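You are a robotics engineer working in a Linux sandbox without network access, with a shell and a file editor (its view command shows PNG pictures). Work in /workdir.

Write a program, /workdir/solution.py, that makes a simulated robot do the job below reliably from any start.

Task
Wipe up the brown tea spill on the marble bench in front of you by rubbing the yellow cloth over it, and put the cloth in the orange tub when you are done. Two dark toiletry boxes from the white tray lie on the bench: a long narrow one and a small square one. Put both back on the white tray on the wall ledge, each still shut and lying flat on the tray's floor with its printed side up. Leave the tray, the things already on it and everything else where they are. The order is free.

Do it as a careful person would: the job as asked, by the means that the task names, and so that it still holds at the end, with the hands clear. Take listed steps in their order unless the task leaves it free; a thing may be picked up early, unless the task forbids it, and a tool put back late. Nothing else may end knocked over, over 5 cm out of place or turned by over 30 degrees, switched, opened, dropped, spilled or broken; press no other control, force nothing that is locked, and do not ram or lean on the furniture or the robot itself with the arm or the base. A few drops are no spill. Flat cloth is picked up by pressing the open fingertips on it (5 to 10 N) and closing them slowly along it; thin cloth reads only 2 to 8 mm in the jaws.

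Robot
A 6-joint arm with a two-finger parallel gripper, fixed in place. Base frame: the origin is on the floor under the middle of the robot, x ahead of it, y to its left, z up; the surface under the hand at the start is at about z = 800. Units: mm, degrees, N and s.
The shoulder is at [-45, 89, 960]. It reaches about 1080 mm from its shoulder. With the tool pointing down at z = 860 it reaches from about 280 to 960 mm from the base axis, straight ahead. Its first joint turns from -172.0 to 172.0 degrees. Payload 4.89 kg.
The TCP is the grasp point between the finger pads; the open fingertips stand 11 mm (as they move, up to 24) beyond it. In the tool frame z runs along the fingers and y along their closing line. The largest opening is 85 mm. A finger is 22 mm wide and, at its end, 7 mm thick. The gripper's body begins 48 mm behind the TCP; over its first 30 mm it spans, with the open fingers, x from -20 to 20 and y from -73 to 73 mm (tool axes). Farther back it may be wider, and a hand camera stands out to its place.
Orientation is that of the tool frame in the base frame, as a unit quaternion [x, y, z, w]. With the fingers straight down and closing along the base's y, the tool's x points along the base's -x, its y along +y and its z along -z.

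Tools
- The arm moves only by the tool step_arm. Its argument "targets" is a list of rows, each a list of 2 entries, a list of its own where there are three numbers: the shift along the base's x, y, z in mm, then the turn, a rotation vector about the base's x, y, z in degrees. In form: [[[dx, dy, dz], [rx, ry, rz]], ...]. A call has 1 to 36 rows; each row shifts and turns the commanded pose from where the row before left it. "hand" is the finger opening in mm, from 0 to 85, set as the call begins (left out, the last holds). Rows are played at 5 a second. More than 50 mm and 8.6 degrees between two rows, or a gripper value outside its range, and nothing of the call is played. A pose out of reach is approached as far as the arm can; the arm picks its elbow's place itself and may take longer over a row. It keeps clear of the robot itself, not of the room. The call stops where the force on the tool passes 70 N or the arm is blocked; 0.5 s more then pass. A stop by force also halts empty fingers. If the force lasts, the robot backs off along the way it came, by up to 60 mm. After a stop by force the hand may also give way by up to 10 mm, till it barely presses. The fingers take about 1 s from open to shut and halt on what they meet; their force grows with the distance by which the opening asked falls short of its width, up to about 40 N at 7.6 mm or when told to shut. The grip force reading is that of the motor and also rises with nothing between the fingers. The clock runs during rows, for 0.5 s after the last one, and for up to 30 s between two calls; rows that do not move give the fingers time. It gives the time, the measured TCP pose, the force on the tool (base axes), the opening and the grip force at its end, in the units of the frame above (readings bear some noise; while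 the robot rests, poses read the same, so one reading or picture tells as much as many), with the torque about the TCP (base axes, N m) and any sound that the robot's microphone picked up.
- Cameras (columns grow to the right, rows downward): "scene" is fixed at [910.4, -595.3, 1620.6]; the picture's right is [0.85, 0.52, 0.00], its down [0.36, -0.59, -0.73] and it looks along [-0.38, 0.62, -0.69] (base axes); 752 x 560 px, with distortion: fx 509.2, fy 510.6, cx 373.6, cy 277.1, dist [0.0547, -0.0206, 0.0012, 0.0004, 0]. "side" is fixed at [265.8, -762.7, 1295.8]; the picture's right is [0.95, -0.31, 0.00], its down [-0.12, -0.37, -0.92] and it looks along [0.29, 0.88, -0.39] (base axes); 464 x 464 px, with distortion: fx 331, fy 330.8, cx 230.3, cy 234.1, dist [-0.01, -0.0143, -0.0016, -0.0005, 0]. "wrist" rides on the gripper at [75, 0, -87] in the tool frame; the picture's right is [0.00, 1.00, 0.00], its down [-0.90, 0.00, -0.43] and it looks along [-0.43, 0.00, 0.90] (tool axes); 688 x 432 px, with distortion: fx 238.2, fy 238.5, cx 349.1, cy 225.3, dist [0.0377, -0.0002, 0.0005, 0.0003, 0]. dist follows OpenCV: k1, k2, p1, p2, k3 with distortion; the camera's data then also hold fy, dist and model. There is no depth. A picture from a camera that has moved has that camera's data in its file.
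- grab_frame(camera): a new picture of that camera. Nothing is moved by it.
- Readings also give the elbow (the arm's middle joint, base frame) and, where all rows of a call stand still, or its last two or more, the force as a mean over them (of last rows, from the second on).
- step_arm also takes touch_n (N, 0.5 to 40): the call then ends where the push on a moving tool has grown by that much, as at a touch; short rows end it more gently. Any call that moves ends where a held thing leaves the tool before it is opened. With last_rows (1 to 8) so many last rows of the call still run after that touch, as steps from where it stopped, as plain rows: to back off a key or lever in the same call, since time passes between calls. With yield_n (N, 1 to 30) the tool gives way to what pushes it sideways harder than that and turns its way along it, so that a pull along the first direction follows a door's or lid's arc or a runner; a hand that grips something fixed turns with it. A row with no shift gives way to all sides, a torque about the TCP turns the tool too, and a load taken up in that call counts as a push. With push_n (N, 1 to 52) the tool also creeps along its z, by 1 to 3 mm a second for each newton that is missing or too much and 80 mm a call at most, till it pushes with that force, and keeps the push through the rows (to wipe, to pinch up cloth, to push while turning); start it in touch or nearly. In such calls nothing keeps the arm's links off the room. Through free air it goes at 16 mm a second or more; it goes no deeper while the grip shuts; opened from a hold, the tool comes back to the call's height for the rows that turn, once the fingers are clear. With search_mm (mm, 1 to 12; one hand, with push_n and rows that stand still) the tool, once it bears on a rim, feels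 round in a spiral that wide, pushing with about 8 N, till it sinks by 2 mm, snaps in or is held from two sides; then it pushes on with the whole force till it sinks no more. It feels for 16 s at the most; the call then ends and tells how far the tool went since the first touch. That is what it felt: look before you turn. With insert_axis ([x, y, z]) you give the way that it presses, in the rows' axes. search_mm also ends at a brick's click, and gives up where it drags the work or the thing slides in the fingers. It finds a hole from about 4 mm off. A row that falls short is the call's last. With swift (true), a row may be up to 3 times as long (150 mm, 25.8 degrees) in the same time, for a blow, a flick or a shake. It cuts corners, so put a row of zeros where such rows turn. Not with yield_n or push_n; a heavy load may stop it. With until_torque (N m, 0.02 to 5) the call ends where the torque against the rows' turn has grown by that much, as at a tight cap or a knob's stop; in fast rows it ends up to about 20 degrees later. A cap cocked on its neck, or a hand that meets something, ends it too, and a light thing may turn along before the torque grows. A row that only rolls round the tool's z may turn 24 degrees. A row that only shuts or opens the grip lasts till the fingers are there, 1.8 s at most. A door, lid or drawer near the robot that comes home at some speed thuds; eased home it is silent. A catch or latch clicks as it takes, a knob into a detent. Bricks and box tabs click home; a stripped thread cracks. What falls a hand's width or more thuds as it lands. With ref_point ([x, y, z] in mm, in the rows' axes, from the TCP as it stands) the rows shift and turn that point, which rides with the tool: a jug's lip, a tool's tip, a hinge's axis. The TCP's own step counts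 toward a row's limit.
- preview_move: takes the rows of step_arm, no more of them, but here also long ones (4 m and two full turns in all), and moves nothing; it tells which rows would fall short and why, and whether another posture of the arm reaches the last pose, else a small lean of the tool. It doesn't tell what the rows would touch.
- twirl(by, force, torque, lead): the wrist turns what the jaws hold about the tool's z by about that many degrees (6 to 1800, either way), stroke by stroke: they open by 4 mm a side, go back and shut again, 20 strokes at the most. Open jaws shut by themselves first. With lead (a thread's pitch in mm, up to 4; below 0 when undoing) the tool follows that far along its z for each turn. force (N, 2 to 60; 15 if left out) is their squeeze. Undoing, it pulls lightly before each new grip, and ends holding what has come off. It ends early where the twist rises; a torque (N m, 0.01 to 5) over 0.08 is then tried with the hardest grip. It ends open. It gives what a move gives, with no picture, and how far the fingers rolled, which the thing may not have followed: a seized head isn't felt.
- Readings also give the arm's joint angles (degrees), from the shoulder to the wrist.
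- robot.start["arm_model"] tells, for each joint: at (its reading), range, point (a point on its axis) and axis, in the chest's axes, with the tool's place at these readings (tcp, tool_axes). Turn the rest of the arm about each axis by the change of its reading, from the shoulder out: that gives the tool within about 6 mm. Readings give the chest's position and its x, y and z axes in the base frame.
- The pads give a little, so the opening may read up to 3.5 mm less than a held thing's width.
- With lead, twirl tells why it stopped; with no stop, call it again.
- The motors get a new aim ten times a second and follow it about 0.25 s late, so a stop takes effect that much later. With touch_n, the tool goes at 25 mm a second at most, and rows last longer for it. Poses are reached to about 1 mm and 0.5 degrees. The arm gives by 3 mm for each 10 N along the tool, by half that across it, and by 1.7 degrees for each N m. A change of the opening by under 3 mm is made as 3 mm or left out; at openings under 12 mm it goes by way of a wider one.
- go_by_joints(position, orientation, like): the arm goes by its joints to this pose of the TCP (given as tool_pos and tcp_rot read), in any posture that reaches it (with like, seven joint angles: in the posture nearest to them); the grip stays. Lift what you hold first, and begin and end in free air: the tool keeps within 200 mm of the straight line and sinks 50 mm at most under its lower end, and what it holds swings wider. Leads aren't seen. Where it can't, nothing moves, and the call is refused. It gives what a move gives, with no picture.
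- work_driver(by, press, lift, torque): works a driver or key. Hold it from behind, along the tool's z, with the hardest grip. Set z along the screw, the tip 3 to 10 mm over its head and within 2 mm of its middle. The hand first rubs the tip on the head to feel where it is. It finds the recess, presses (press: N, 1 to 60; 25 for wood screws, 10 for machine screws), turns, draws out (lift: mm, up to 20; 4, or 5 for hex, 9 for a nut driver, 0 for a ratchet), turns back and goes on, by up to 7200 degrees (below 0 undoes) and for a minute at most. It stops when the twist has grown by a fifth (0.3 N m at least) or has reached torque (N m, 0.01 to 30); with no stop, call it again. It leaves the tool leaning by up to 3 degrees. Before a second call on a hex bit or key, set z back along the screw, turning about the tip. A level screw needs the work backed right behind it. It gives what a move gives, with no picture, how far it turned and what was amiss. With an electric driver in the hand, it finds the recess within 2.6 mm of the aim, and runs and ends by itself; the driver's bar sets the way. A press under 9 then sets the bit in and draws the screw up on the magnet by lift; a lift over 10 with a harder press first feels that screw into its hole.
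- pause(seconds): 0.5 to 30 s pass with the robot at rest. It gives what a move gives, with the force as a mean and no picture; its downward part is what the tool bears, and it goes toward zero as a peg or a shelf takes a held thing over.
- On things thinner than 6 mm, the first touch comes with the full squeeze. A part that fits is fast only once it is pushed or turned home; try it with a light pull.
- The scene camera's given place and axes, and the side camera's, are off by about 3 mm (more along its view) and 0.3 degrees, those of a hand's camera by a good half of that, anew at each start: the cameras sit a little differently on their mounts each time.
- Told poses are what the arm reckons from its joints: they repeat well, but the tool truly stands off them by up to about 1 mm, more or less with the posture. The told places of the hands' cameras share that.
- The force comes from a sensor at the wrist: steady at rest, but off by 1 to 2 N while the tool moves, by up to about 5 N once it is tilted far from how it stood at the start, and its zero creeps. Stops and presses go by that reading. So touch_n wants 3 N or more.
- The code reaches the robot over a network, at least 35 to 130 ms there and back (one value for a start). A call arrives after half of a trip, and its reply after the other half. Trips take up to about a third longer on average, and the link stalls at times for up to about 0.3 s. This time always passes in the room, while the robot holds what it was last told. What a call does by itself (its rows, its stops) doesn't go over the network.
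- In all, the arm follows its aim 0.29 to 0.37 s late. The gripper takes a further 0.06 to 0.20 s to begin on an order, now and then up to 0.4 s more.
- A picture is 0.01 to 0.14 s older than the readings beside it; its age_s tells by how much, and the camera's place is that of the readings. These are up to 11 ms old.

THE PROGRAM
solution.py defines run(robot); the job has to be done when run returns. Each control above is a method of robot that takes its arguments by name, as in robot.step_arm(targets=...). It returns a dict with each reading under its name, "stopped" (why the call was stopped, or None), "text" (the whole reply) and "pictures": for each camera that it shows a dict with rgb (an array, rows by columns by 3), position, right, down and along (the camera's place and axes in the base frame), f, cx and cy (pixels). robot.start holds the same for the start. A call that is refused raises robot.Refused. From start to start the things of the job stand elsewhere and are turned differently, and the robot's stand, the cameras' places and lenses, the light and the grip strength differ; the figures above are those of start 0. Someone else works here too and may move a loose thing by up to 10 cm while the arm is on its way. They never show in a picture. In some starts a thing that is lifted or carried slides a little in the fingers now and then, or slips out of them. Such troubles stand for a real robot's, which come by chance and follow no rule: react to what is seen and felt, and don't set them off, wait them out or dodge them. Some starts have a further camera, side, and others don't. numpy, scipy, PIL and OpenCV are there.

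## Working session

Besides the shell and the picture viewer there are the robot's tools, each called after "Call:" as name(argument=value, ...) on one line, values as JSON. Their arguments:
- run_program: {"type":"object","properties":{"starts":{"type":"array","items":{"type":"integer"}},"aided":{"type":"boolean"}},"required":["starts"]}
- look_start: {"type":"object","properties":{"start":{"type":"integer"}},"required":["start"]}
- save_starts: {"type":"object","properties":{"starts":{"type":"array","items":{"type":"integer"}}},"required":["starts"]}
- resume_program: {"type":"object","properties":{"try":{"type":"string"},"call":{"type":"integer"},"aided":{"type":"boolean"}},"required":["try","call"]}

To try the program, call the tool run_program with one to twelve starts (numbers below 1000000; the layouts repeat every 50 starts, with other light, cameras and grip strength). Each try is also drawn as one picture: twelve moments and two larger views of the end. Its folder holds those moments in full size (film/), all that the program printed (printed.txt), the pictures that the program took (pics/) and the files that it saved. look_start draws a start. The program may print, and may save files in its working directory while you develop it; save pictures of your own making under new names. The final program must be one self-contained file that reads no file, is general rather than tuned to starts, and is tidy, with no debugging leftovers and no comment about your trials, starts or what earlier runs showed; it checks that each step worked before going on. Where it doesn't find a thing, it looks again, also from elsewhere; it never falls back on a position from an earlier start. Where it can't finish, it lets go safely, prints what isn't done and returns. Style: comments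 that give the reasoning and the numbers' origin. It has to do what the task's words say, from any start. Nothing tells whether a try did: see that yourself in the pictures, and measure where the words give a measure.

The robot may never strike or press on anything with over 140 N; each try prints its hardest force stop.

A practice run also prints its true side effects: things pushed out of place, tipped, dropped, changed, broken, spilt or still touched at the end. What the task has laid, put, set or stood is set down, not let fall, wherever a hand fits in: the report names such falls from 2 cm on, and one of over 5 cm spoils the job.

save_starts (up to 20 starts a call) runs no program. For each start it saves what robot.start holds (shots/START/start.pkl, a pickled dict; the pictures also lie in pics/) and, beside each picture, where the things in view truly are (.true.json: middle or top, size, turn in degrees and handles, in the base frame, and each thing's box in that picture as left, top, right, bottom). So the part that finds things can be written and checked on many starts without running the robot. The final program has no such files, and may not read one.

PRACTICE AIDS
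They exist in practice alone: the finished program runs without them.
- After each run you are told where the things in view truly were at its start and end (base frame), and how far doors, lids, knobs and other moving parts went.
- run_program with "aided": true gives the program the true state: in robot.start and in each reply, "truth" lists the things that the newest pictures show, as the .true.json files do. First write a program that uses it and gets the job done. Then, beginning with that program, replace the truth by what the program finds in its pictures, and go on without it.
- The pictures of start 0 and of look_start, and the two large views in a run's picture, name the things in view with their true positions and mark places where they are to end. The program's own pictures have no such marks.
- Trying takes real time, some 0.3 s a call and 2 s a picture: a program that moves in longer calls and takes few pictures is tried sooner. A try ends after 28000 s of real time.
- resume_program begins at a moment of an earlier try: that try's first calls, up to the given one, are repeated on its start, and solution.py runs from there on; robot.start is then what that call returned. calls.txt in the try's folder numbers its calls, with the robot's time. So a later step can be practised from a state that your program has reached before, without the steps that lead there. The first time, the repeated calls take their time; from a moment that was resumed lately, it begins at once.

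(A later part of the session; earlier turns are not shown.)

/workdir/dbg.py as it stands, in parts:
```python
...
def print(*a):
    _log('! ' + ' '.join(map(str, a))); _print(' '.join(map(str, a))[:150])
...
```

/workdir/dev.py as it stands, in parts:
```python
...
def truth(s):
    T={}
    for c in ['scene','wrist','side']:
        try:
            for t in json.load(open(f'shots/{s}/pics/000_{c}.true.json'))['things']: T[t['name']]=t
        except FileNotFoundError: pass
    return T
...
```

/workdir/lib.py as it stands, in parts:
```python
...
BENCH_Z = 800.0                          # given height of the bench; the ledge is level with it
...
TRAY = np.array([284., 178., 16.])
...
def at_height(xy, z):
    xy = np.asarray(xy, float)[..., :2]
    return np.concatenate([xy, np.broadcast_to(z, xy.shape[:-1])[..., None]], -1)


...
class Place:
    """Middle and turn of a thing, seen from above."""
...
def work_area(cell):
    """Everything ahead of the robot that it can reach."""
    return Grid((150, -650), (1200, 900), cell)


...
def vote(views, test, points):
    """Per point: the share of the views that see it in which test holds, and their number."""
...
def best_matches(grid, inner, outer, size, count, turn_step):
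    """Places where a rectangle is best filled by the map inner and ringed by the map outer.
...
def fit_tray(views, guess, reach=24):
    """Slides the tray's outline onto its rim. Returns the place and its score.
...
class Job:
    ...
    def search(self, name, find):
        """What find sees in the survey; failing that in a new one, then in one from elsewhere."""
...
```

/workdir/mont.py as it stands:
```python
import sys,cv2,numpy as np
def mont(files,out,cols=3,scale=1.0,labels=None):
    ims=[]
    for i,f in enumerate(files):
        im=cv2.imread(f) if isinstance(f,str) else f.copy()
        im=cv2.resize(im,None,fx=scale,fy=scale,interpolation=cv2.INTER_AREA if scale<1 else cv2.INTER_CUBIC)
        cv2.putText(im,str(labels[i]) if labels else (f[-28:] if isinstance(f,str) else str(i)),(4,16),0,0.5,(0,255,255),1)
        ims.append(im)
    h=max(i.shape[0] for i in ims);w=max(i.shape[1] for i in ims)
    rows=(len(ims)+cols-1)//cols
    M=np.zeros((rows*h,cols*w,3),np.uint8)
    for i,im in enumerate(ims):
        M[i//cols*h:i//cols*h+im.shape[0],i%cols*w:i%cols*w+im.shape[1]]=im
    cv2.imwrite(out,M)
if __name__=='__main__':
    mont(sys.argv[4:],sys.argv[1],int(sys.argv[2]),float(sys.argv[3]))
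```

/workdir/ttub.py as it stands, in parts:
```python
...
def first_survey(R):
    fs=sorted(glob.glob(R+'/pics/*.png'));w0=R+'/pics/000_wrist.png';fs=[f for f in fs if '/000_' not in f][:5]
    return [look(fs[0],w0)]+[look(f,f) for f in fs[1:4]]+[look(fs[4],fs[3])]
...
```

```bash
cd /workdir && head -c 29000 src/50_job.py
```

```text
# ------------------------------------------------------------------------------- the job

CLUTTER_TOP = BENCH_Z + 150     # the measuring jug, 145 mm, is the tallest thing on the bench
BOTTLE_TOP = BENCH_Z + 255      # the spray bottle that stands in the tub
SURVEY_Z = BENCH_Z + 330        # the hand clears the bottle, and its camera sees across the bench
CARRY_Z = CLUTTER_TOP + 45      # fingertips and a held box end up to 30 mm under the TCP
CLOTH_HANG = 105.               # how far the gathered cloth hangs under the TCP
HOVER = 45.                     # fingertips and a held box are then above the low things
PINCH_FORCE = 7.                # the middle of the 5 to 10 N given for flat cloth
RUB_FORCE = 10.                 # a hand's light press; the weakest grip still drags the cloth
TRIES = 6                       # a slip and a moved thing may use up two each


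@dataclass
class Item:
    """Something to be picked up, and what is known of it."""
    name: str
    grip: float                 # the opening to ask for
    size: np.ndarray = None
    last_seen: np.ndarray = None
    laid: Place = None          # where it was set down, in the tray's frame


class Job:
    """The steps of the job. Each raises Trouble unless it sees that it has worked."""

    def __init__(self, robot):
        self.arm = Arm(robot)
        self.troubles = (Trouble, robot.Refused, ValueError)     # the last: a fit with no points
        self.cloth = Item('yellow cloth', 0.)
        # About 5 mm under their widths gives some 15 N; the full grip would crush the card.
        self.cartons = [Item('long box', 24., LONG_BOX), Item('square box', 48., SQUARE_BOX)]
        self.views = []                       # the newest survey
        self.room = None                      # distance from the other things on the bench
        self.tub = self.bottle = self.spill = None
        self.tray, self.tray_lost = None, True
        self.tray_views = None                # close views, while they are up to date
        self.tray_things = None               # distance from what lay on the tray to begin with
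        self.held = self.taken_from = None    # an Item, and the tool's pose when it was gripped
        self.hold = None                      # a held box, in the tool frame

    # ---- getting about

    def safe_height(self, goal):
        """The height at which the hand and its load clear everything on the way to a goal."""
        level = CARRY_Z + (CLOTH_HANG - 30 if self.held is self.cloth else 0)
        way = np.linspace(self.arm.pos[:2], goal[:2], 30)
        if self.tub is None or (self.bottle is not None      # 190: both their radii, and a margin
                                and np.linalg.norm(way - self.bottle, axis=1).min() < 190):
            level += BOTTLE_TOP - CLUTTER_TOP
        return level

    def travel(self, pos, axes, **options):
        """Goes up over the clutter, across, and down to a pose."""
        arm, level = self.arm, self.safe_height(pos)
        if arm.pos[2] < level - 5:
            arm.go(arm.reachable(at_height(arm.pos, level), arm.axes), step=30)
        if pos[2] < level - 5:
            over = arm.reachable(at_height(pos, level), axes)
            if np.linalg.norm(over - arm.pos) > 5 or np.abs(axes - arm.axes).max() > .03:
                arm.go(over, axes, **options)
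            # An empty hand goes down between things, so it feels its way.
            arm.go(pos, axes, step=25, **options, **({} if self.held else {'touch_n': 6}))
        else:
            arm.go(pos, axes, **options)

    def look(self, camera='wrist'):
        """A new picture, in which a held thing is masked out."""
        view = self.arm.look(camera)
        if self.held is self.cloth:
            view.usable[ndimage.binary_dilation(is_cloth(view), iterations=5)] = 0
        elif self.held:
            box = self.hold.to_base(corners(self.hold.size + 4))
            view.hide(self.arm.pos + box @ self.arm.axes.T)
        return view

    def look_down(self, xy, z, heading=0., lean=-10.):
        """A picture from above xy, or as near as the arm gets; the lean keeps the fingers aside."""
        axes = attitude(heading, lean)
        pos = at_height(np.asarray(xy)[:2] - (axes @ CAMERA)[:2], z)
        self.travel(self.arm.reachable(pos, axes), axes, **({} if self.held else {'hand': 85}))
        return self.look()

    def survey(self, wide=False):
        """Looks over the bench from several places; wide takes others, over the ledge too.

        A picture spans about 1100 mm along y, so most points show from two of the stations.
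        """
        stations = [(400, -220), (400, 120), (400, 460)]
        if wide:
            stations = [(330, -330), (330, 0), (330, 300), (330, 600),
                        (620, 380), (760, 130), (620, -50), (760, -230)]
        if self.arm.pos[1] > 120:
            stations.reverse()
        self.views = [self.look('scene')] + [self.look_down(xy, SURVEY_Z) for xy in stations]
        self.views.append(self.look('scene'))          # the arm hides other things by now
        self.tub, self.bottle = find_tub(self.views) or (None, None)
        self.room = self.room or room_on_bench(self.views, self.tub)

    def search(self, name, find):
        """What find sees in the survey; failing that in a new one, then in one from elsewhere."""
        for wide in (None, False, True):
            if wide is not None:
                self.survey(wide)
            found = find(self.views) if self.views else None
            if found is not None:
                return found
        raise Missing(f'the {name} is nowhere to be seen')

    def lower_to_touch(self, pos, axes=None, step=3.):
        """Sinks towards pos; True if something was met on the way."""
        return not self.arm.move(pos, axes, step=step, touch_n=4)    # the sensor is off by 1 to 2

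    def still_holding(self):
        """Empty jaws reach the opening asked for to about 1 mm, and do not squeeze."""
        return self.arm.opening > self.held.grip + 1.2 and self.arm.squeeze > 4

    def let_go(self):
        """Opens the jaws and lifts them clear."""
        self.arm.stay(4, hand=85 if self.held is self.cloth else self.held.size[1] + RELEASE_GAP)
        self.held.last_seen, self.held = self.arm.pos[:2], None
        self.arm.move(self.arm.pos + HOVER * UP, step=12)

    def free_hand(self):
        """After trouble: lifts the hand, and sets down what it still holds where that came from."""
        arm = self.arm
        for _ in range(3):
            arm.stay(2)                                    # the jaws get time to shut if empty
            if self.held and not self.still_holding():
                self.held.last_seen, self.held = arm.pos[:2], None
            if arm.pos[2] < CLUTTER_TOP:
                arm.move(arm.pos + HOVER * UP, step=15)
            if not self.held:
                return
            pos, axes = self.taken_from
            try:
                self.travel(pos + HOVER * UP, axes)
                break
            except Trouble as trouble:
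                print(f'taking the {self.held.name} back: {trouble}')
        self.lower_to_touch(at_height(arm.pos, pos[2] - 5))
        self.let_go()

    # ---- the cloth

    def over_bare_bench(self, place, opening):
        """Whether no other thing lies where the fingers, 22 by 7 mm each, would sweep."""
        return self.room(place.to_base(outline((opening + 14, 22), 10))).min() > 8

    def plan_pinch(self, view, cloth, size):
        """Place (the jaws shut along its own x), level and opening that take only the cloth."""
        yaw = cloth.yaw
        if self.tub and outside(self.tub.to_own(cloth.xy), TUB) < 120:
            # Within the hand's radius of the tub, the jaws shut along its wall: else they
            # might take hold of that.
            own = self.tub.to_own(cloth.xy)
            across = (np.abs(own) - TUB[:2] / 2).argmax()
            own[across] = np.sign(own[across]) * (TUB[across] / 2 - 5)
            yaw = self.tub.yaw + 90 * (across == 0)
            on_rim = Place(self.tub.to_base(own), yaw), BENCH_Z + TUB[2], 60
            if cloth_covers(view, *on_rim):
                return on_rim
        # From the middle outwards: a wide pinch with both tips well on the cloth, else a narrow.
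        spots = around((0, 0), 80, 8).xy.reshape(-1, 2)
        for spot, opening in itertools.product(sorted(spots, key=np.linalg.norm),
                                               (np.clip(size[0] - 35, 45, 85), 45)):
            place = Place(cloth.xy + spot, yaw)
            by_wall = self.tub and abs(outside(self.tub.to_own(place.xy), TUB)) < 26
            if (self.over_bare_bench(place, opening) and not by_wall
                    and cloth_covers(view, place, BENCH_Z, opening, .85)):
                return place, BENCH_Z, opening
        return Place(cloth.xy, yaw), BENCH_Z, 60           # it lies on something: see pinch

    def pinch(self, opening, pressed):
        """Shuts the jaws along the cloth, in steps so that they go slowly.

        Pressed fingertips gather what lies under the cloth as well; unpressed, they skim it.
        """
        arm = self.arm
        tips = arm.pos + (10 - tip_length(opening)) * UP   # a touch dents it by about 10 mm
        for width in np.linspace(opening, 0, 5):
            if pressed:
                arm.stay(3 if width == opening else 2, push_n=PINCH_FORCE, hand=width)
            else:
                arm.move(tips + tip_length(width) * UP, step=2, hand=width)
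        arm.stay(1)

    def take_cloth(self):
        """Pinches the cloth up, as near to its middle as may be."""
        arm = self.arm
        if self.cloth.last_seen is None:
            self.cloth.last_seen = self.search(self.cloth.name, find_cloth)[0].xy
        view = self.look_down(self.cloth.last_seen, SURVEY_Z - 30)
        found = find_cloth([view])
        if found is None:
            self.cloth.last_seen, self.views = None, []
            raise Trouble('the cloth is not where it was last seen')
        self.cloth.last_seen = found[0].xy
        place, level, opening = self.plan_pinch(view, *found)
        DEBUG('pinch', found, place, level, opening)
        axes = arm.facing(place)
        above = arm.reachable(at_height(place.xy, level + 85), axes)
        self.travel(above, axes, hand=opening)
        if not cloth_covers(self.look(), Place(above[:2], place.yaw), level, opening):
            raise Trouble('the cloth has moved')
        arm.move(at_height(above, BENCH_Z + 5), axes, touch_n=5)
        if arm.pos[2] > level + 60:                        # crumpled, it stands 45 mm high
            raise Trouble('the fingers met something above the cloth')
        self.pinch(opening, self.over_bare_bench(place, opening))
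        self.held, self.taken_from = self.cloth, (arm.pos, axes)
        if arm.opening > 30:                               # its gathered layers read about 20 mm
            self.let_go()
            raise Trouble('the jaws caught more than the cloth')
        arm.go(above + 40 * UP, axes, step=20)
        if not self.still_holding():
            raise Trouble('the cloth did not come up')

    def rub(self, spots, crosswise):
        """Rubs over the spots in overlapping strokes along y, or along x."""
        arm, axes = self.arm, attitude()
        order = slice(None, None, -1 if crosswise else 1)
        low, high = spots.min(0)[order], spots.max(0)[order]
        # The cloth is pressed down over some 30 mm, under the fingertips.
        lanes = np.linspace(low[0], high[0], int((high[0] - low[0]) / 22) + 2)
        ends = [low[1] - 15, high[1] + 15]                 # it turns round beyond the tea
        way = [arm.reachable(at_height(np.array([lane, end])[order], BENCH_Z + 35), axes)
               for i, lane in enumerate(lanes) for end in ends[::(-1) ** i]]
        if arm.pos[2] > BENCH_Z + 60:
            self.travel(at_height(way[0], BENCH_Z + 75), axes)
            if not self.lower_to_touch(at_height(way[0], BENCH_Z + 15), axes, step=10):
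                raise Trouble('the bench was not felt under the cloth')
            arm.stay(3, push_n=RUB_FORCE)
        rows = []
        for start, end in zip([arm.pos] + way, way):
            stroke = at_height(end - start, 0)
            count = int(np.linalg.norm(stroke) / 15) + 1                  # up to 75 mm/s
            rows += [(stroke / count, np.zeros(3))] * count
        if not arm.play(rows, push_n=RUB_FORCE) or not self.still_holding():
            raise Trouble(f'the rubbing was cut short ({arm.stopped})')

    def tea_left(self):
        """Points of the spill and its surroundings that still show tea, or were not seen."""
        middle = self.spill.mean(0)
        grid = around(middle, np.ptp(self.spill, axis=0) / 2 + 40, 2)
        # Two views, since the lamp's glare may hide a patch in one.
        views = [self.look_down(middle + (0, side), CLUTTER_TOP + 120, lean=0)
                 for side in (-70, 70)]
        share, count = vote(views, is_tea, at_height(grid.xy, BENCH_Z))
        away = KDTree(self.spill).query(grid.xy)[0]
        # Tea may have been smeared out by a stroke's width.
        left = ((share > .4) & (away < 35)) | ((count == 0) & (away < 3))
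        return grid.xy[ndimage.binary_opening(left)]

    def wipe(self):
        """Rubs until no tea shows, and ends holding the cloth."""
        if self.spill is None:
            self.spill = self.search('spill', find_spill)
        if not self.held:
            self.take_cloth()
        spots = self.spill
        for _ in range(3):
            for crosswise in (False, True, False):         # crosswise too, to leave no streaks
                self.rub(spots, crosswise)
            spots = self.tea_left()
            DEBUG('tea left', len(spots))
            if not len(spots):
                return
        raise Trouble('some tea still shows')

    def cloth_in_tub(self):
        """Whether the cloth shows inside the tub's rim, and nowhere on or beyond it."""
        view = self.look_down(self.cloth.last_seen, SURVEY_Z - 30)
        grid = around(self.cloth.last_seen, 250, 4)
        cloth = vote([view], is_cloth, at_height(grid.xy, BENCH_Z + TUB[2]))[0] > .5
        inside = outside(self.tub.to_own(grid.xy[cloth]), TUB) < -8        # the rim's width
        DEBUG('cloth in tub', inside.sum() * 16, len(inside) * 16)
        return inside.sum() * grid.cell ** 2 > 2000 and inside.mean() > .93

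    def stow_cloth(self):
        """Lays the cloth on the floor of the tub, unless it has already slipped in there."""
        arm = self.arm
        self.tub, self.bottle = self.search('tub', find_tub)
        if not self.held:
            if self.cloth.last_seen is not None and self.cloth_in_tub():
                return
            self.take_cloth()
        if outside(self.tub.to_own(arm.pos), TUB) > 150:       # the wet cloth is kept off things
            stop = bare_way(self.room, arm.pos[:2], self.tub.xy)
            self.travel(arm.reachable(at_height(stop, self.safe_height(stop)), arm.axes), arm.axes)
        for wide in (False, True, True):
            # The half away from the bottle; 55 mm leaves the spread cloth inside the tub's floor.
            end = 0 if self.bottle is None else -np.sign(self.tub.to_own(self.bottle)[0])
            spot = Place(self.tub.to_base([55 * end, 0]), self.tub.yaw)
            axes = arm.facing(spot)
            over = at_height(spot.xy, BENCH_Z + TUB[2] + CLOTH_HANG + 40)
            self.travel(arm.reachable(over, axes), axes)
            close = [self.look(), self.look('scene')]
            found = find_tub(close)
            DEBUG('tub', self.tub, self.bottle, found)
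            if found and np.linalg.norm(found[0].xy - self.tub.xy) < 30:   # the room to spare
                break
            self.survey(wide)
            self.views += close
            self.tub, self.bottle = self.search('tub', find_tub)
        else:
            raise Trouble('the tub is not where it was last seen')
        arm.go(at_height(spot.xy, BENCH_Z + TUB[2] + 35), axes, step=25)
        arm.move(at_height(spot.xy, BENCH_Z + 32), axes, touch_n=3)        # tips at its floor
        if arm.pos[2] > BENCH_Z + TUB[2]:
            raise Trouble('something is in the way in the tub')
        self.let_go()
        if not self.cloth_in_tub():
            raise Trouble('the cloth does not lie inside the tub')

    # ---- the tray and the boxes

    def note_tray(self, place):
        """The tray looks the same from both ends; its frame keeps to the end it had."""
        if self.tray is not None:
            place.yaw = self.tray.yaw + wrap(place.yaw - self.tray.yaw, 180)
        self.tray = place

    def inspect_tray(self):
        """Takes close views of the tray; the first also tell what lay on it to begin with."""
        if self.tray_lost:
            self.note_tray(self.search('tray', lambda views: find_tray(views, work_area(5))))
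        # From four sides, with the hand turned different ways: see calibrate_camera.
        stations = [((-90, 50), -60, 0), ((-150, 150), 0, 5),
                    ((-150, -150), 0, 5), ((-90, -50), 60, 0)]
        if self.arm.angles()[0] > 0:
            stations.reverse()
        views = [self.look_down(self.tray.xy + offset, CLUTTER_TOP + 130, heading, lean)
                 for offset, heading, lean in stations]
        # Until the camera's error is taken out, the views may agree on as little as a third of it.
        found = find_tray(views, around(self.tray.xy, 320, 5), [self.tray], least=.3)
        error, score = np.zeros(3), 0
        if found is not None:
            if self.tray_things is None:
                error, found = calibrate_camera(views, found)
            for view in views:
                view.position += error @ view.axes
            found, score = fit_tray(views, found, 4)
        DEBUG('tray at', found, round(score, 2), error)
        self.tray_lost = score < .65                   # the two long sides alone give up to .6
        if self.tray_lost:
            self.views, self.tray_views = [], None
            raise Trouble('the tray does not show clearly')
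        self.note_tray(found)
        self.tray_views = views
        if self.tray_things is None:
            self.arm.camera_error, self.tray_things = error, room_on_tray(views, self.tray)

    def on_tray(self, box):
        return outside(self.tray.to_own(box.middle), TRAY) < 0

    def find_box(self, views, carton, grid):
        """The carton as a Box, or None. What belongs on the tray is not taken for it."""
        def allowed(xy):
            return self.tray_things(self.tray.to_own(xy)) > 3

        close = [view for view in views if view.position[2] < SURVEY_Z + 150]      # the hand's
        best, found = .5, None                # half of its ends and of its sides have to show
        for guess in box_guesses(views, carton.size, grid, allowed, 5):
            box, shares = fit_box(close, guess, (20, 20, 5, 2, 2, 15))
            DEBUG('box', carton.name, box.middle, round(box.yaw), round(box.tilt), np.array(shares)) if min(shares) > .3 else 0
            if min(shares) > best and allowed(box.middle[None])[0] and shows_print(close, box):
                best, found = min(shares), box
        return found

    def locate(self, carton):
        """Looks at a carton from four places. Returns it and the obstacles round it."""
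        if carton.last_seen is None:
            carton.last_seen = self.search(
                carton.name, lambda views: self.find_box(views, carton, work_area(3))).middle[:2]
        views = [self.look_down(carton.last_seen + offset, SURVEY_Z - 20)
                 for offset in ((20, 140), (-80, 45), (80, -45), (-20, -140))]
        box = self.find_box(views, carton, around(carton.last_seen, 300, 3))
        if box is None:
            carton.last_seen, self.views = None, []
            raise Trouble('it is not where it was last seen')
        carton.last_seen = box.middle[:2]
        base = box.middle[2] - box.size[2] / 2
        level = TRAY_FLOOR_Z if self.on_tray(box) else BENCH_Z
        if base < level + 5:                  # within the views' error: it lies flat on that level
            base = level
            box = Box(at_height(box.middle, level + box.size[2] / 2), turn('z', box.yaw), box.size)
        # Obstacles are upper edges, plain things that every view shows there, and the wall.
        low = at_height(around(box.middle, 130, 4).xy, base + 16)
        points = np.vstack([skyline(views, box.middle)[::3],
                            low[vote(views, is_thing, low)[0] > .9],
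                            at_height(low[low[..., 0] > wall_x(self.tray)], SURVEY_Z)])
        DEBUG('skyline', points)
        return box, points[(box.distance(points) > 12) & (points[:, 2] > base + 15)]

    def take_box(self, carton, box, grip):
        """Grips the carton across its width, after a last look from close by, and lifts it."""
        arm = self.arm
        pos, axes = grip_pose(box, *grip)
        self.travel(pos + HOVER * UP, axes, hand=box.size[1] + APPROACH_GAP)
        seen, shares = fit_box([self.look()], box, (10, 10, .3, .5, .5, 8))
        DEBUG('hover', seen.middle - box.middle, round(seen.yaw - box.yaw, 1), np.array(shares))
        # Up to 8 mm it still lies between the open jaws; a finger may hide some of its edges.
        if min(shares) < .4 or np.linalg.norm((seen.middle - box.middle)[:2]) > 8:
            raise Trouble('it has moved')
        seen.middle[2] = box.middle[2]                 # a single view does not tell heights
        pos, axes = grip_pose(seen, *grip)
        if self.lower_to_touch(pos, axes, step=5) and arm.pos[2] > pos[2] + 5:
            raise Trouble('the fingers met something beside it')
        arm.stay(4, hand=carton.grip)
        self.held, self.taken_from = carton, (arm.pos, arm.axes)
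        self.hold = Box(grip_offset(box.size, grip[1]), attitude(0, grip[1]).T, box.size)
        if not self.still_holding() or abs(arm.opening - box.size[1]) > 5:     # the pads give 3.5
            self.let_go()
            raise Trouble('the jaws did not close on it')
        arm.go(pos + HOVER * UP, step=15)

    def plan_for(self, carton, box=None):
        """Layings for a carton, by lean; box is where it lies, if it is not yet in the hand."""
        waiting = [other.size for other in self.cartons if other is not carton and not other.laid]
        return plan_layings(self.arm, carton.size, self.tray,
                            room_on_tray(self.tray_views, self.tray, box), *waiting)

    def approach_tray(self, laying):
        """Brings the held box over its spot. False if the tray seems to have moved."""
        pos, axes = laying_pose(self.tray, laying, self.hold)
        views = []
        for stop in (self.arm.reachable(at_height(pos, CARRY_Z), axes), pos + HOVER * UP):
            self.travel(stop, axes)
            views.append(self.look())
        DEBUG('approach', [[round(fit_tray([v], self.tray, r)[1], 2) for r in (4, 100)] for v in views])
        return all(tray_in_place(view, self.tray) for view in views)

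    def lay_box(self, carton, laying, lean):
        """Sets the held box down by touch, which also takes up a downward slide in the fingers."""
        if not self.approach_tray(laying):
            self.inspect_tray()
            laying = self.plan_for(carton).get(lean)
            if laying is None:
                raise Trouble('no room for it is left within reach')
            self.approach_tray(laying)        # the four close views count for more than these
        self.tray_views = None
        pos, axes = laying_pose(self.tray, laying, self.hold)
        touched = self.lower_to_touch(pos - 10 * UP, axes)
        DEBUG('touch', round(self.arm.pos[2] - pos[2], 1))
        if not self.still_holding():
            raise Trouble('it slipped out of the fingers')
        # It cannot have slid by more than its height; rolled, its lower edge touches sooner.
        early = carton.size[2] + carton.size[1] / 2 * np.sin(np.radians(abs(laying.roll)))
        if not touched or self.arm.pos[2] > pos[2] + early:
            raise Trouble('the floor of the tray was not felt under it')
        self.let_go()
        carton.laid = laying.place

    def lies_well(self, carton, place):
        """Whether the newest views show it there, flat on the tray's floor and printed side up."""
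        guess = Box(at_height(self.tray.to_base(place.xy), TRAY_FLOOR_Z + carton.size[2] / 2),
                    turn('z', self.tray.yaw + place.yaw), carton.size)
        box, shares = fit_box(self.tray_views, guess, (10, 10, 4, 3, 3, 8), (8, 5, 3))
        inside = -outside(self.tray.to_own(box.corners()), TRAY, TRAY_CORNER).max()
        raised = box.corners()[:, 2].max() - TRAY_FLOOR_Z - carton.size[2]
        DEBUG('lies', carton.name, box.middle, box.middle - guess.middle, round(box.tilt), np.array(shares), round(inside), round(raised))
        # The flat floor begins 14 mm inside the edge, and the lowest thing on it would raise a
        # box by 16 mm; the limits leave the views an error of 4 to 5.
        well = (min(shares) > .4 and inside > 10 and raised < 11
                and shows_print(self.tray_views, box))
        carton.laid = place if well else None
        return well

    def return_box(self, carton):
        """Brings a carton to the tray, unless it already lies well there."""
        if self.tray_views is None:
            self.inspect_tray()
        if carton.laid and self.lies_well(carton, carton.laid):
            return
        box, obstacles = self.locate(carton)
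        if self.on_tray(box) and self.lies_well(
                carton, Place(self.tray.to_own(box.middle), box.yaw - self.tray.yaw)):
            return
        plans = self.plan_for(carton, box)
        grip = plan_grip(self.arm, box, obstacles, plans)
        DEBUG('plan', grip, plans[grip[1]])
        self.take_box(carton, box, grip)
        self.tray_views = None
        self.lay_box(carton, plans[grip[1]], grip[1])
        self.inspect_tray()
        if not self.lies_well(carton, carton.laid):
            raise Trouble('it does not lie flat on the floor of the tray')

    # ---- the whole

    def attempt(self, aim, step, *arguments):
        """Runs a step, and again after trouble. True once it has worked."""
        for _ in range(TRIES):
            try:
                step(*arguments)
                return True
            except self.troubles as trouble:
                print(f'{aim}: {trouble}')
                hopeless = isinstance(trouble, Missing)
            try:
                self.free_hand()
            except self.troubles as trouble:
                print(f'freeing the hand: {trouble}')
            if hopeless:
                break
        return False


def run(robot):
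    job = Job(robot)
    steps = [('wiping up the tea', job.wipe), ('putting the cloth in the tub', job.stow_cloth)]
    # The first box comes up once more, to see that laying the second has left it in place.
    steps += [(f'laying the {carton.name} on the tray', job.return_box, carton)
              for carton in job.cartons + job.cartons[:1]]
    done = {aim: job.attempt(aim, *step) for aim, *step in steps}
    undone = [aim for aim, worked in done.items() if not worked]
    print('Not done: ' + '; '.join(undone) if undone else 'All done.')
```

```bash
cd /workdir && tail -c +29001 src/50_job.py; cat ttub.py; cat mk.sh; cat dev.py
```

```text
import sys,glob,numpy as np,lib,dev,pickle,json
from lib import *
class FR:
    def __init__(s): s.start=pickle.load(open('shots/0/start.pkl','rb'))
    def grab_frame(s,camera): return {'pictures':{camera:s.pic}}
fr=FR();arm=Arm(fr)
def look(png,wristpng,w=85,cloth=False):
    a=dev.FakeArm(dev.loadpic(wristpng),w);arm.pos,arm.axes,arm.opening=a.pos,a.axes,w
    j=arm.posture(arm.pos,arm.axes)[2]
    arm.elbow=j[0]
    fr.pic=dev.loadpic(png)
    v=arm.look('wrist' if 'wrist' in png else 'scene')
    if cloth: v.usable[ndimage.binary_dilation(is_cloth(v), iterations=5)] = 0
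    return v
def first_survey(R):
    fs=sorted(glob.glob(R+'/pics/*.png'));w0=R+'/pics/000_wrist.png';fs=[f for f in fs if '/000_' not in f][:5]
    return [look(fs[0],w0)]+[look(f,f) for f in fs[1:4]]+[look(fs[4],fs[3])]
def over(R):
    fs=sorted(glob.glob(R+'/pics/*.png'));fs=[f for f in fs if '/000_' not in f][5:]
    i=[k for k,f in enumerate(fs) if 'scene' in f][0]
    return [look(fs[i-1],fs[i-1],20,True),look(fs[i],fs[i-1],20,True)]
if __name__=='__main__':
    np.set_printoptions(precision=0,suppress=True)
    for R in sys.argv[1:]:
        a=find_tub(first_survey(R));b=find_tub(over(R))
        print(R,a and (a[0].xy,int(a[0].yaw),a[1]),b and (b[0].xy,int(b[0].yaw),b[1]))
#!/bin/bash
# lib.py: with debug hooks; final.py: without
(cat src/10_head.py; echo 'def DEBUG(*a):
    pass

'; cat $(ls src/*.py | tail -n +2)) > lib.py
cat src/*.py | grep -v 'DEBUG(' > final.py
cat lib.py devtail.py > dbg.py
python chk.py
import cv2,numpy as np,json,pickle
def load(s): return pickle.load(open(f'shots/{s}/start.pkl','rb'))
def truth(s):
    T={}
    for c in ['scene','wrist','side']:
        try:
            for t in json.load(open(f'shots/{s}/pics/000_{c}.true.json'))['things']: T[t['name']]=t
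        except FileNotFoundError: pass
    return T
def loadpic(png):
    p=json.load(open(png[:-4]+'.json'))
    p={k:(np.array(v) if isinstance(v,list) else v) for k,v in p.items()}
    p['rgb']=cv2.imread(png)[:,:,::-1].copy()
    return p
def project(p,P):
    d=np.asarray(P,float)-p['position']
    z=d@p['along'];z=np.where(z>1,z,np.nan)
    x=d@p['right']/z;y=d@p['down']/z
    k1,k2,p1,p2,k3=p['dist'];r=x*x+y*y
    g=1+k1*r+k2*r*r+k3*r**3
    return np.stack([p['cx']+p['f']*(x*g+2*p1*x*y+p2*(r+2*x*x)),p['cy']+p['fy']*(y*g+p1*(r+2*y*y)+2*p2*x*y)],-1)
def ortho(p,x0,x1,y0,y1,z,res=1.0,grid=0):
    X,Y=np.meshgrid(np.arange(x0,x1,res),np.arange(y1,y0,-res))
    uv=np.nan_to_num(project(p,np.stack([X,Y,np.full_like(X,z)],-1)),nan=-9).astype(np.float32)
    im=cv2.remap(p['rgb'],uv[...,0],uv[...,1],cv2.INTER_CUBIC)[:,:,::-1].copy()
    if grid:
        for x in range(int(np.ceil(x0/grid))*grid,int(x1),grid):
            c=int((x-x0)/res);cv2.line(im,(c,0),(c,im.shape[0]),(0,160,160),1);cv2.putText(im,str(x),(c+2,12),0,0.4,(0,255,255))
        for y in range(int(np.ceil(y0/grid))*grid,int(y1),grid):
            c=int((y1-y)/res);cv2.line(im,(0,c),(im.shape[1],c),(0,160,160),1);cv2.putText(im,str(y),(2,c-2),0,0.4,(0,255,255))
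    return im
class FakeArm:
    def __init__(s,p,w=85):
        C=np.array([p['right'],p['down'],p['along']]).T
        M=np.array([[0,1,0],[-.9025,0,-.4307],[-.4307,0,.9025]]).T
        s.axes=C@M.T;s.pos=p['position']-s.axes@[75,0,-87];s.opening=w
def view(png,w=85):
    import lib
    p=loadpic(png);a=FakeArm(p,w);return lib.View(p,[a.pos+q@a.axes.T for q in lib.finger_parts(w)] if 'wrist' in png else [])
def show(v,mask=True):
    im=np.clip(v.rgb[:,:,::-1]*170,0,255).astype(np.uint8).copy()
    if mask: im[v.usable==0,2]=np.maximum(im[v.usable==0,2],110)
    return im
def survey(R):
    import glob
    fs=sorted(glob.glob(R+'/pics/*.png'));fs=[f for f in fs if '/000_' not in f][:5]
    return [view(f) for f in fs],fs
```

```bash
cd /workdir && mkdir -p v && R=runs/025_start47 && python mont.py v/a.png 2 1 $R/pics/001_scene.png $R/pics/003_wrist.png $R/pics/006_wrist.png $R/pics/008_wrist.png $R/pics/009_scene.png && cat > t8.py <<'E'
import sys,numpy as np,ttub
from lib import *
np.set_printoptions(precision=1,suppress=True)
R=sys.argv[1]
views=ttub.first_survey(R)
grid=work_area(5)
points = at_height(grid.xy, BENCH_Z + 10)
share, count = vote(views, is_tray, points)
blue = np.minimum(share * 1.5, 1)
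unknown = np.where(count > 0, .6 * vote(views, is_thing, points)[0], .4)
for g in best_matches(grid, np.maximum(blue, unknown), 1 - blue, TRAY, 8, 6):
    p,s=fit_tray(views,g);print(g,p,round(s,2))
t=Place(np.array([float(sys.argv[2]),float(sys.argv[3])]),float(sys.argv[4]))
print('truth',fit_tray(views,t),[round(fit_tray([v],t)[1],2) for v in views],[fit_tray([v],t)[0] for v in views])
im=np.hstack([np.rot90(a) for a in (blue,np.maximum(blue,unknown))])
cv2.imwrite('v/b.png',cv2.resize((im*255).astype(np.uint8),None,fx=2,fy=2))
E
python t8.py $R 955 -39 179
```

```text
Place(xy=array([975, -50]), yaw=np.int64(0)) Place(xy=array([971., -47.]), yaw=np.float64(-0.6000000000000002)) 0.42
Place(xy=array([915, -50]), yaw=np.int64(0)) Place(xy=array([914.5, -46. ]), yaw=np.float64(-1.8000000000000003)) 0.39
Place(xy=array([790, 670]), yaw=np.int64(138)) Place(xy=array([776., 683.]), yaw=np.float64(137.1)) 0.09
Place(xy=array([730, 665]), yaw=np.int64(24)) Place(xy=array([756., 667.]), yaw=np.float64(16.5)) 0.05
Place(xy=array([805, 555]), yaw=np.int64(66)) Place(xy=array([819.5, 586.5]), yaw=np.float64(72.89999999999999)) 0.08
Place(xy=array([850, 670]), yaw=np.int64(126)) Place(xy=array([838.5, 693. ]), yaw=np.float64(133.79999999999998)) 0.27
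Place(xy=array([765, 615]), yaw=np.int64(96)) Place(xy=array([786., 635.]), yaw=np.float64(93.0)) 0.03
Place(xy=array([690, 515]), yaw=np.int64(138)) Place(xy=array([671.5, 531. ]), yaw=np.float64(132.9)) 0.06
truth (Place(xy=array([971., -47.]), yaw=np.float64(179.3)), np.float64(0.42331070370144314)) [np.float64(0.43), np.float64(0.09), np.float64(0.03), np.float64(0.0), np.float64(0.54)] [Place(xy=array([971.5, -47. ]), yaw=np.float64(179.29999999999998)), Place(xy=array([922. , -56.5]), yaw=np.float64(171.8)), Place(xy=array([922., -56.]), yaw=np.float64(168.20000000000002)), Place(xy=array([922., -72.]), yaw=np.float64(168.20000000000002)), Place(xy=array([957., -47.]), yaw=np.float64(178.70000000000002))]
```

View /workdir/v/a.png

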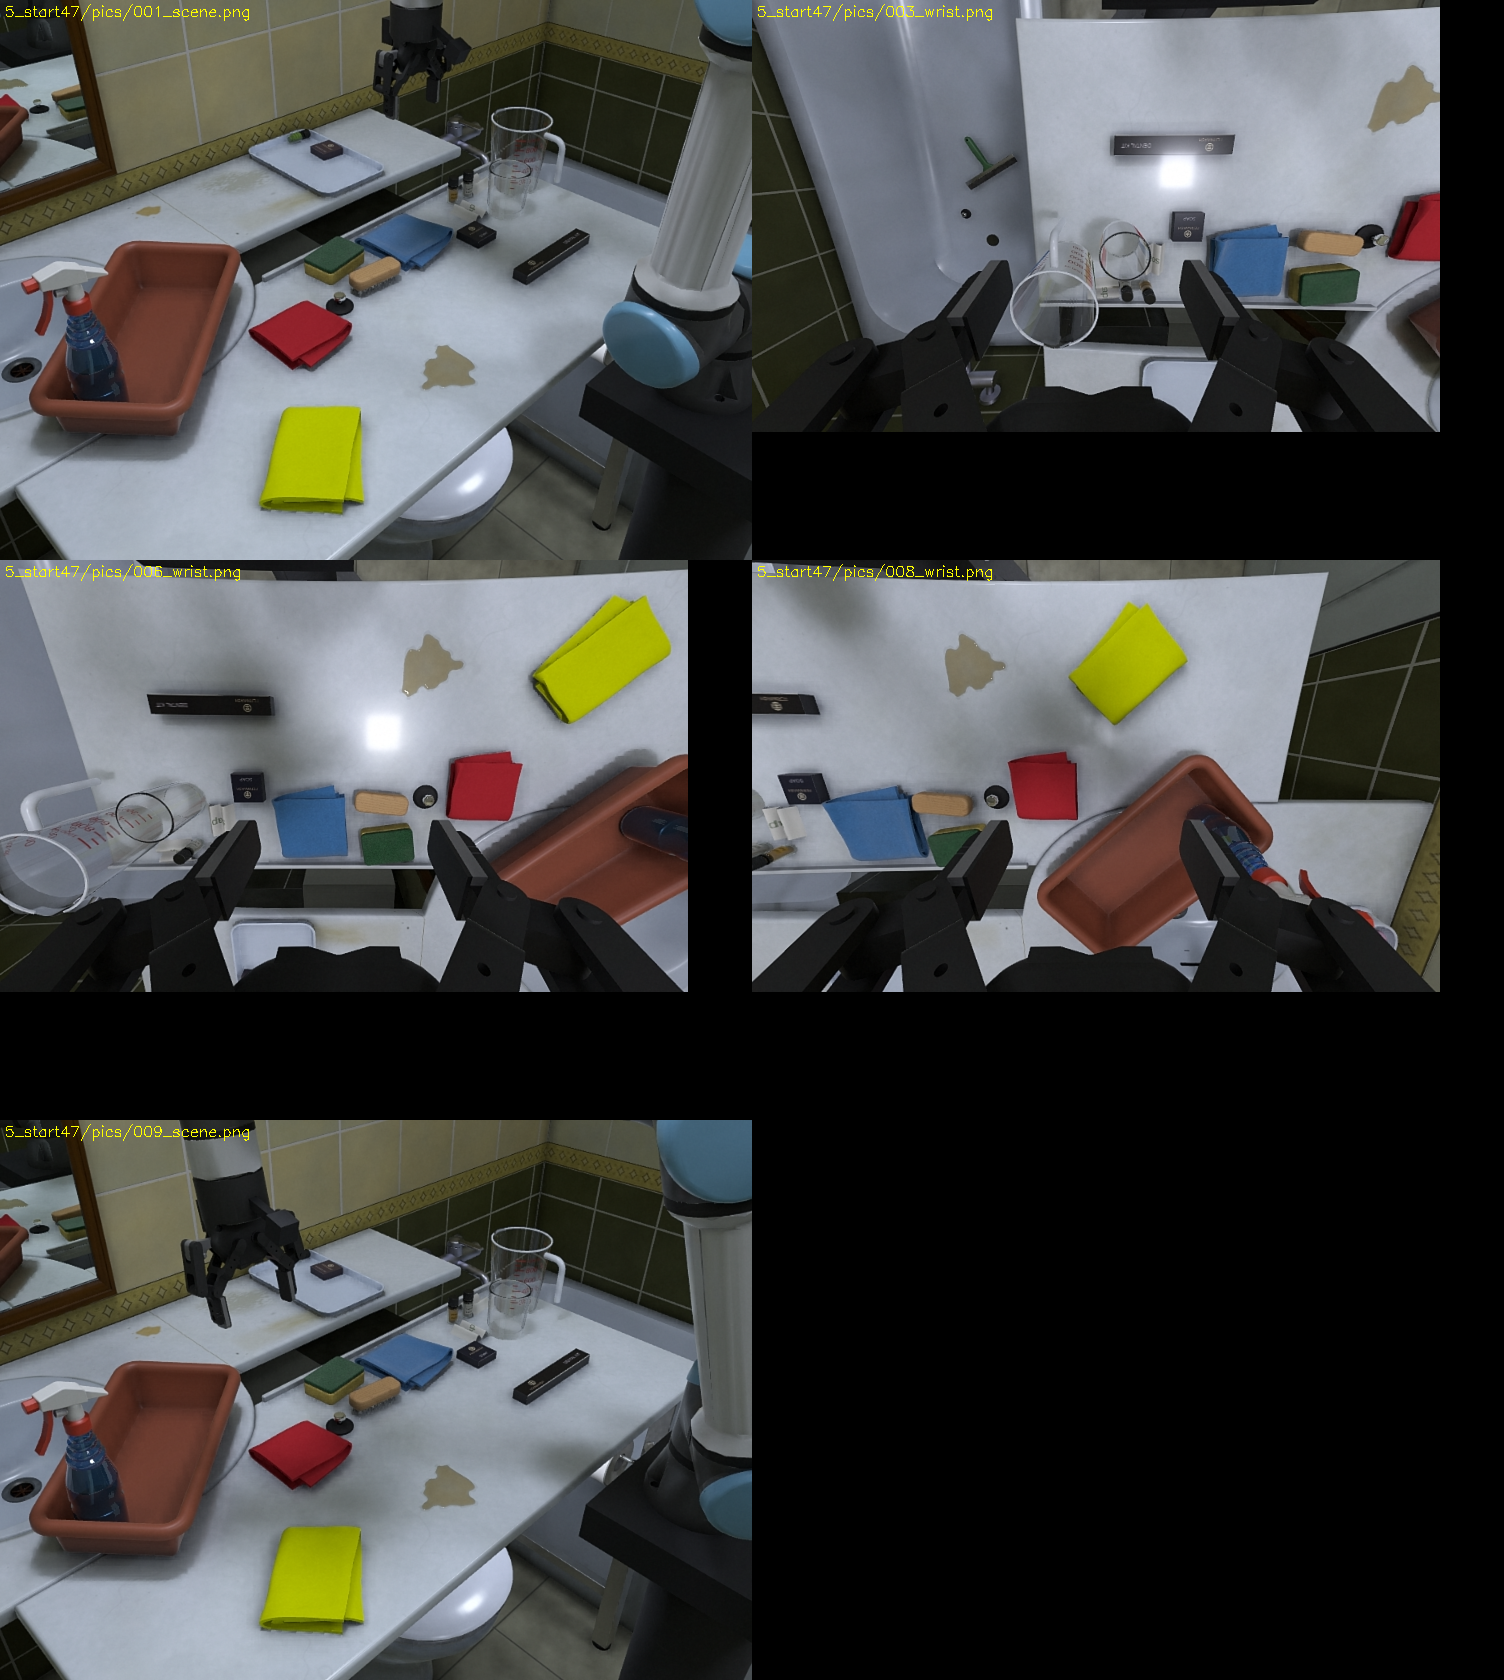

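View /workdir/v/b.png

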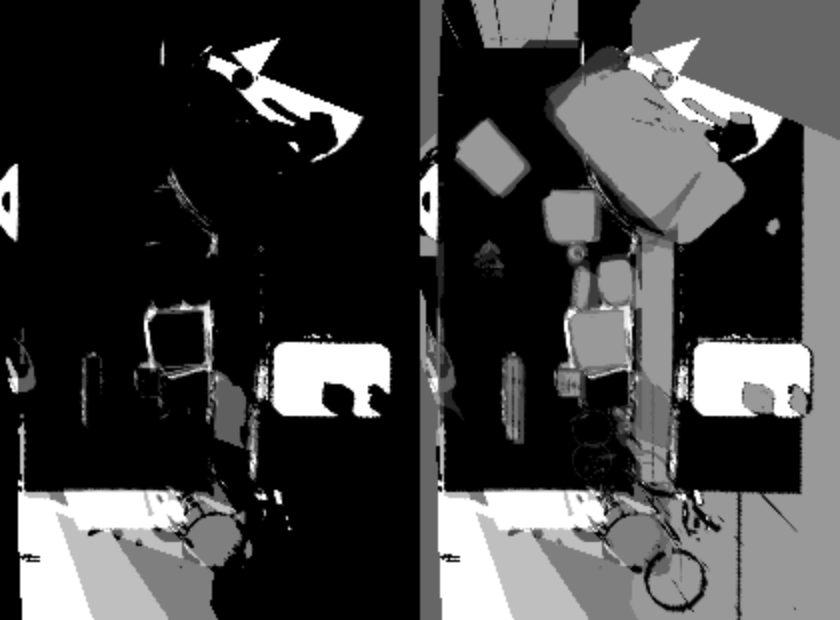

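Call:
save_starts(starts=[40,41,42,43,44,45,46,47,48,49])

```text
shots/40: start.pkl, pics/000_scene.true.json, pics/000_wrist.true.json, pics/000_side.true.json
shots/41: start.pkl, pics/000_scene.true.json, pics/000_wrist.true.json, pics/000_side.true.json
shots/42: start.pkl, pics/000_scene.true.json, pics/000_wrist.true.json, pics/000_side.true.json
shots/43: start.pkl, pics/000_scene.true.json, pics/000_wrist.true.json, pics/000_side.true.json
shots/44: start.pkl, pics/000_scene.true.json, pics/000_wrist.true.json, pics/000_side.true.json
shots/45: start.pkl, pics/000_scene.true.json, pics/000_wrist.true.json, pics/000_side.true.json
shots/46: start.pkl, pics/000_scene.true.json, pics/000_wrist.true.json, pics/000_side.true.json
shots/47: start.pkl, pics/000_scene.true.json, pics/000_wrist.true.json, pics/000_side.true.json
shots/48: start.pkl, pics/000_scene.true.json, pics/000_wrist.true.json, pics/000_side.true.json
shots/49: start.pkl, pics/000_scene.true.json, pics/000_wrist.true.json, pics/000_side.true.json
```

```bash
cd /workdir && ls shots | tr '\n' ' '; echo; ls runs | tr '\n' ' '; nproc; cat t3.py; cat ttray.py
```

```text
0 1 10 11 12 13 14 15 16 17 18 19 2 20 21 22 23 24 25 26 27 28 29 3 4 40 41 42 43 44 45 46 47 48 49 5 6 7 8 9 
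003_start5 004_start0 004_start4 004_start5 004_start7 005_start1 006_start10 006_start2 006_start3 006_start6 006_start8 006_start9 007_start11 007_start12 007_start13 007_start14 007_start15 007_start16 007_start17 007_start18 008_start13 008_start19 008_start20 008_start21 008_start22 008_start23 008_start24 008_start25 009_start19 010_start20 010_start22 010_start23 010_start25 010_start26 010_start27 010_start28 010_start29 011_start50 011_start52 011_start59 011_start62 012_start53 012_start59 012_start66 013_start51 013_start54 013_start57 014_start51 014_start54 015_start51 015_start54 016_start51 016_start54 017_start51 017_start54 017_start57 018_start101 018_start104 018_start107 019_start113 019_start114 019_start121 019_start124 020_start30 020_start31 020_start32 020_start33 020_start34 020_start35 020_start36 020_start37 020_start38 020_start39 021_start135 021_start30 021_start35 021_start80 021_start83 021_start85 022_start152 022_start153 022_start155 022_start156 022_start158 022_start160 022_start161 022_start165 022_start167 022_start168 022_start172 022_start177 023_start115 023_start130 023_start185 024_start172 024_start180 024_start235 025_start40 025_start41 025_start42 025_start43 025_start44 025_start45 025_start46 025_start47 025_start48 025_start49 2
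from ttub import *
import ttray
from t2 import margin
from multiprocessing import Pool
np.set_printoptions(precision=0,suppress=True,linewidth=160)
def one(R):
    ins=ttray.inspections(R)
    if not ins: return R+' skip'
    sets=[first_survey(R)]+[[dev.view(f) for f in fs] for fs in (ins[0],ins[min(2,len(ins)-1)])]
    ref=find_tray(sets[1],Grid((650,-500),(1300,650),5))
    if ref is None: return R+' none'
    t=R[5:]
    for k,views in enumerate(sets):
        grid=around(ref.xy,320,5) if k else work_area(5)
        points = at_height(grid.xy, BENCH_Z + 10)
        share, count = vote(views, is_tray, points)
        blue = np.minimum(share * 1.5, 1)
        unknown = np.where(count > 0, .6 * vote(views, is_thing, points)[0], .4)
        for ring in (16,59):
            g,b,e=margin(grid,np.maximum(blue,unknown),1-blue,TRAY,ring,ref,6)
            t+=f' {g-b:+.2f}/{np.linalg.norm(e):.0f}'
        t+=' |'
    return t
if __name__=='__main__':
    cv2.setNumThreads(1)
    with Pool(2) as p:
        for t in p.map(one,sys.argv[1:]): print(t)
import sys,glob,numpy as np,lib,dev
from lib import *
def heading(f):
    a=dev.FakeArm(dev.loadpic(f));h=Rotation.from_matrix(a.axes @ turn('y', 180)).as_euler('ZXY', True);return h[0],a.pos[2]
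def inspections(R):
    fs=sorted(glob.glob(R+'/pics/*wrist.png'));H=[heading(f) for f in fs];out=[]
    for i in range(len(fs)-3):
        h=np.array(H[i:i+4])
        if np.abs(np.abs(h[:,0])-[60,0,0,60]).max()<3 and np.abs(h[:,1]-1080).max()<12: out.append(fs[i:i+4])
    return out
def one(R):
    txt=R[5:];err=None
    for fs in inspections(R)[:5]:
        vs=[dev.view(f) for f in fs]
        if err is not None:
            for v in vs: v.position+=err@v.axes
        t=find_tray(vs,Grid((650,-500),(1300,650),5))
        if t is None: txt+=' None';continue
        if err is None:
            err=calibrate_camera(vs,t)
            for v in vs: v.position+=err@v.axes
            txt+=f' {t.xy.round()} {t.yaw:.0f} err {err.round(1)}'
        t,s=fit_tray(vs,t,6)
        txt+=f' | {s:.2f}'+(' '+str([round(float(rim_score([v],np.array([[*t.xy,t.yaw]]))[0]),2) for v in vs]) if s<.7 else '')
    return txt
if __name__=='__main__':
    from multiprocessing import Pool
    cv2.setNumThreads(1)
    with Pool(4) as p:
        for t in p.map(one,sys.argv[1:]): print(t)
```

Call:
save_starts(starts=[30,31,32,33,34,35,36,37,38,39])

```text
shots/30: start.pkl, pics/000_scene.true.json, pics/000_wrist.true.json, pics/000_side.true.json
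shots/31: start.pkl, pics/000_scene.true.json, pics/000_wrist.true.json, pics/000_side.true.json
shots/32: start.pkl, pics/000_scene.true.json, pics/000_wrist.true.json, pics/000_side.true.json
shots/33: start.pkl, pics/000_scene.true.json, pics/000_wrist.true.json, pics/000_side.true.json
shots/34: start.pkl, pics/000_scene.true.json, pics/000_wrist.true.json, pics/000_side.true.json
shots/35: start.pkl, pics/000_scene.true.json, pics/000_wrist.true.json, pics/000_side.true.json
shots/36: start.pkl, pics/000_scene.true.json, pics/000_wrist.true.json, pics/000_side.true.json
shots/37: start.pkl, pics/000_scene.true.json, pics/000_wrist.true.json, pics/000_side.true.json
shots/38: start.pkl, pics/000_scene.true.json, pics/000_wrist.true.json, pics/000_side.true.json
shots/39: start.pkl, pics/000_scene.true.json, pics/000_wrist.true.json, pics/000_side.true.json
```

```bash
cd /workdir && python -c "
import dev
T=dev.truth(47);print([k for k in T]);print([T[k] for k in T if 'tray' in k])"
cat > t9.py <<'E'
from ttub import *
import re
from multiprocessing import Pool
np.set_printoptions(precision=0,suppress=True,linewidth=160)
def truetray(R):
    s=int(re.search(r'start(\d+)',R).group(1))%50
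    T=dev.truth(s);t=[T[k] for k in T if 'tray' in k][0]
    return np.array((t.get('middle') or t.get('top'))[:2])
def one(R):
    try:
        views=first_survey(R);xy=truetray(R)
    except Exception as e: return R+' skip '+repr(e)
    grid=work_area(5)
    points = at_height(grid.xy, BENCH_Z + 10)
    share, count = vote(views, is_tray, points)
    blue = np.minimum(share * 1.5, 1)
    unknown = np.where(count > 0, .6 * vote(views, is_thing, points)[0], .4)
    fits=[fit_tray(views,g) for g in best_matches(grid, np.maximum(blue, unknown), 1 - blue, TRAY, 6, 6)]
    d=np.array([np.linalg.norm(p.xy-xy) for p,s in fits]);s=np.array([s for p,s in fits])
    return f'{R[5:]} true {s[d<100].max(initial=0):.2f} false {s[d>=100].max(initial=0):.2f} err {d[s.argmax()]:.0f} rank {np.flatnonzero(d<100)[:1]}'
if __name__=='__main__':
    cv2.setNumThreads(1)
    with Pool(2) as p:
        for t in p.map(one,sys.argv[1:]): print(t)
E
time python t9.py runs/006* runs/007* runs/010* runs/011* runs/018* runs/019* runs/02* | sort -k3 -n | awk '{print}' | head -40
```

```text
['microfibre cloth', 'cleaning tub', 'soap box', 'amenity tray', 'dental kit box', 'nail brush', 'glass cloth', 'sponge', 'soap box flap', 'basin plug', 'lid', 'dental kit box flap', 'soap wrapper', 'bath gel miniature', 'tumbler']
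[{'name': 'amenity tray', 'centre': [955.0, -39.0, 808.0], 'size': [284.0, 178.0, 16.0], 'yaw': 179.0, 'tilt': 0, 'foot_top_z': [800.0, 816.0], 'box': [304, 242, 408, 289]}]
runs/006_start10 skip TypeError("'NoneType' object is not subscriptable")
runs/006_start2 skip TypeError("'NoneType' object is not subscriptable")
runs/006_start3 skip TypeError("'NoneType' object is not subscriptable")
runs/006_start6 skip TypeError("'NoneType' object is not subscriptable")
runs/006_start8 skip TypeError("'NoneType' object is not subscriptable")
runs/006_start9 skip TypeError("'NoneType' object is not subscriptable")
runs/007_start11 skip TypeError("'NoneType' object is not subscriptable")
runs/007_start12 skip TypeError("'NoneType' object is not subscriptable")
runs/007_start13 skip TypeError("'NoneType' object is not subscriptable")
runs/007_start14 skip TypeError("'NoneType' object is not subscriptable")
runs/007_start15 skip TypeError("'NoneType' object is not subscriptable")
runs/007_start16 skip TypeError("'NoneType' object is not subscriptable")
runs/007_start17 skip TypeError("'NoneType' object is not subscriptable")
runs/007_start18 skip TypeError("'NoneType' object is not subscriptable")
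runs/010_start20 skip TypeError("'NoneType' object is not subscriptable")
runs/010_start22 skip TypeError("'NoneType' object is not subscriptable")
runs/010_start23 skip TypeError("'NoneType' object is not subscriptable")
runs/010_start25 skip TypeError("'NoneType' object is not subscriptable")
runs/010_start26 skip TypeError("'NoneType' object is not subscriptable")
runs/010_start27 skip TypeError("'NoneType' object is not subscriptable")
runs/010_start28 skip TypeError("'NoneType' object is not subscriptable")
runs/010_start29 skip TypeError("'NoneType' object is not subscriptable")
runs/011_start50 skip TypeError("'NoneType' object is not subscriptable")
runs/011_start52 skip TypeError("'NoneType' object is not subscriptable")
runs/011_start59 skip TypeError("'NoneType' object is not subscriptable")
runs/011_start62 skip TypeError("'NoneType' object is not subscriptable")
runs/018_start101 skip TypeError("'NoneType' object is not subscriptable")
runs/018_start104 skip TypeError("'NoneType' object is not subscriptable")
runs/018_start107 skip TypeError("'NoneType' object is not subscriptable")
runs/019_start113 skip TypeError("'NoneType' object is not subscriptable")
runs/019_start114 skip TypeError("'NoneType' object is not subscriptable")
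runs/019_start121 skip TypeError("'NoneType' object is not subscriptable")
runs/019_start124 skip TypeError("'NoneType' object is not subscriptable")
runs/020_start30 skip TypeError("'NoneType' object is not subscriptable")
runs/020_start31 skip TypeError("'NoneType' object is not subscriptable")
runs/020_start32 skip TypeError("'NoneType' object is not subscriptable")
runs/020_start33 skip TypeError("'NoneType' object is not subscriptable")
runs/020_start34 skip TypeError("'NoneType' object is not subscriptable")
runs/020_start35 skip TypeError("'NoneType' object is not subscriptable")
runs/020_start36 skip TypeError("'NoneType' object is not subscriptable")
real	0m7.150s
user	0m11.533s
sys	0m1.153s
```

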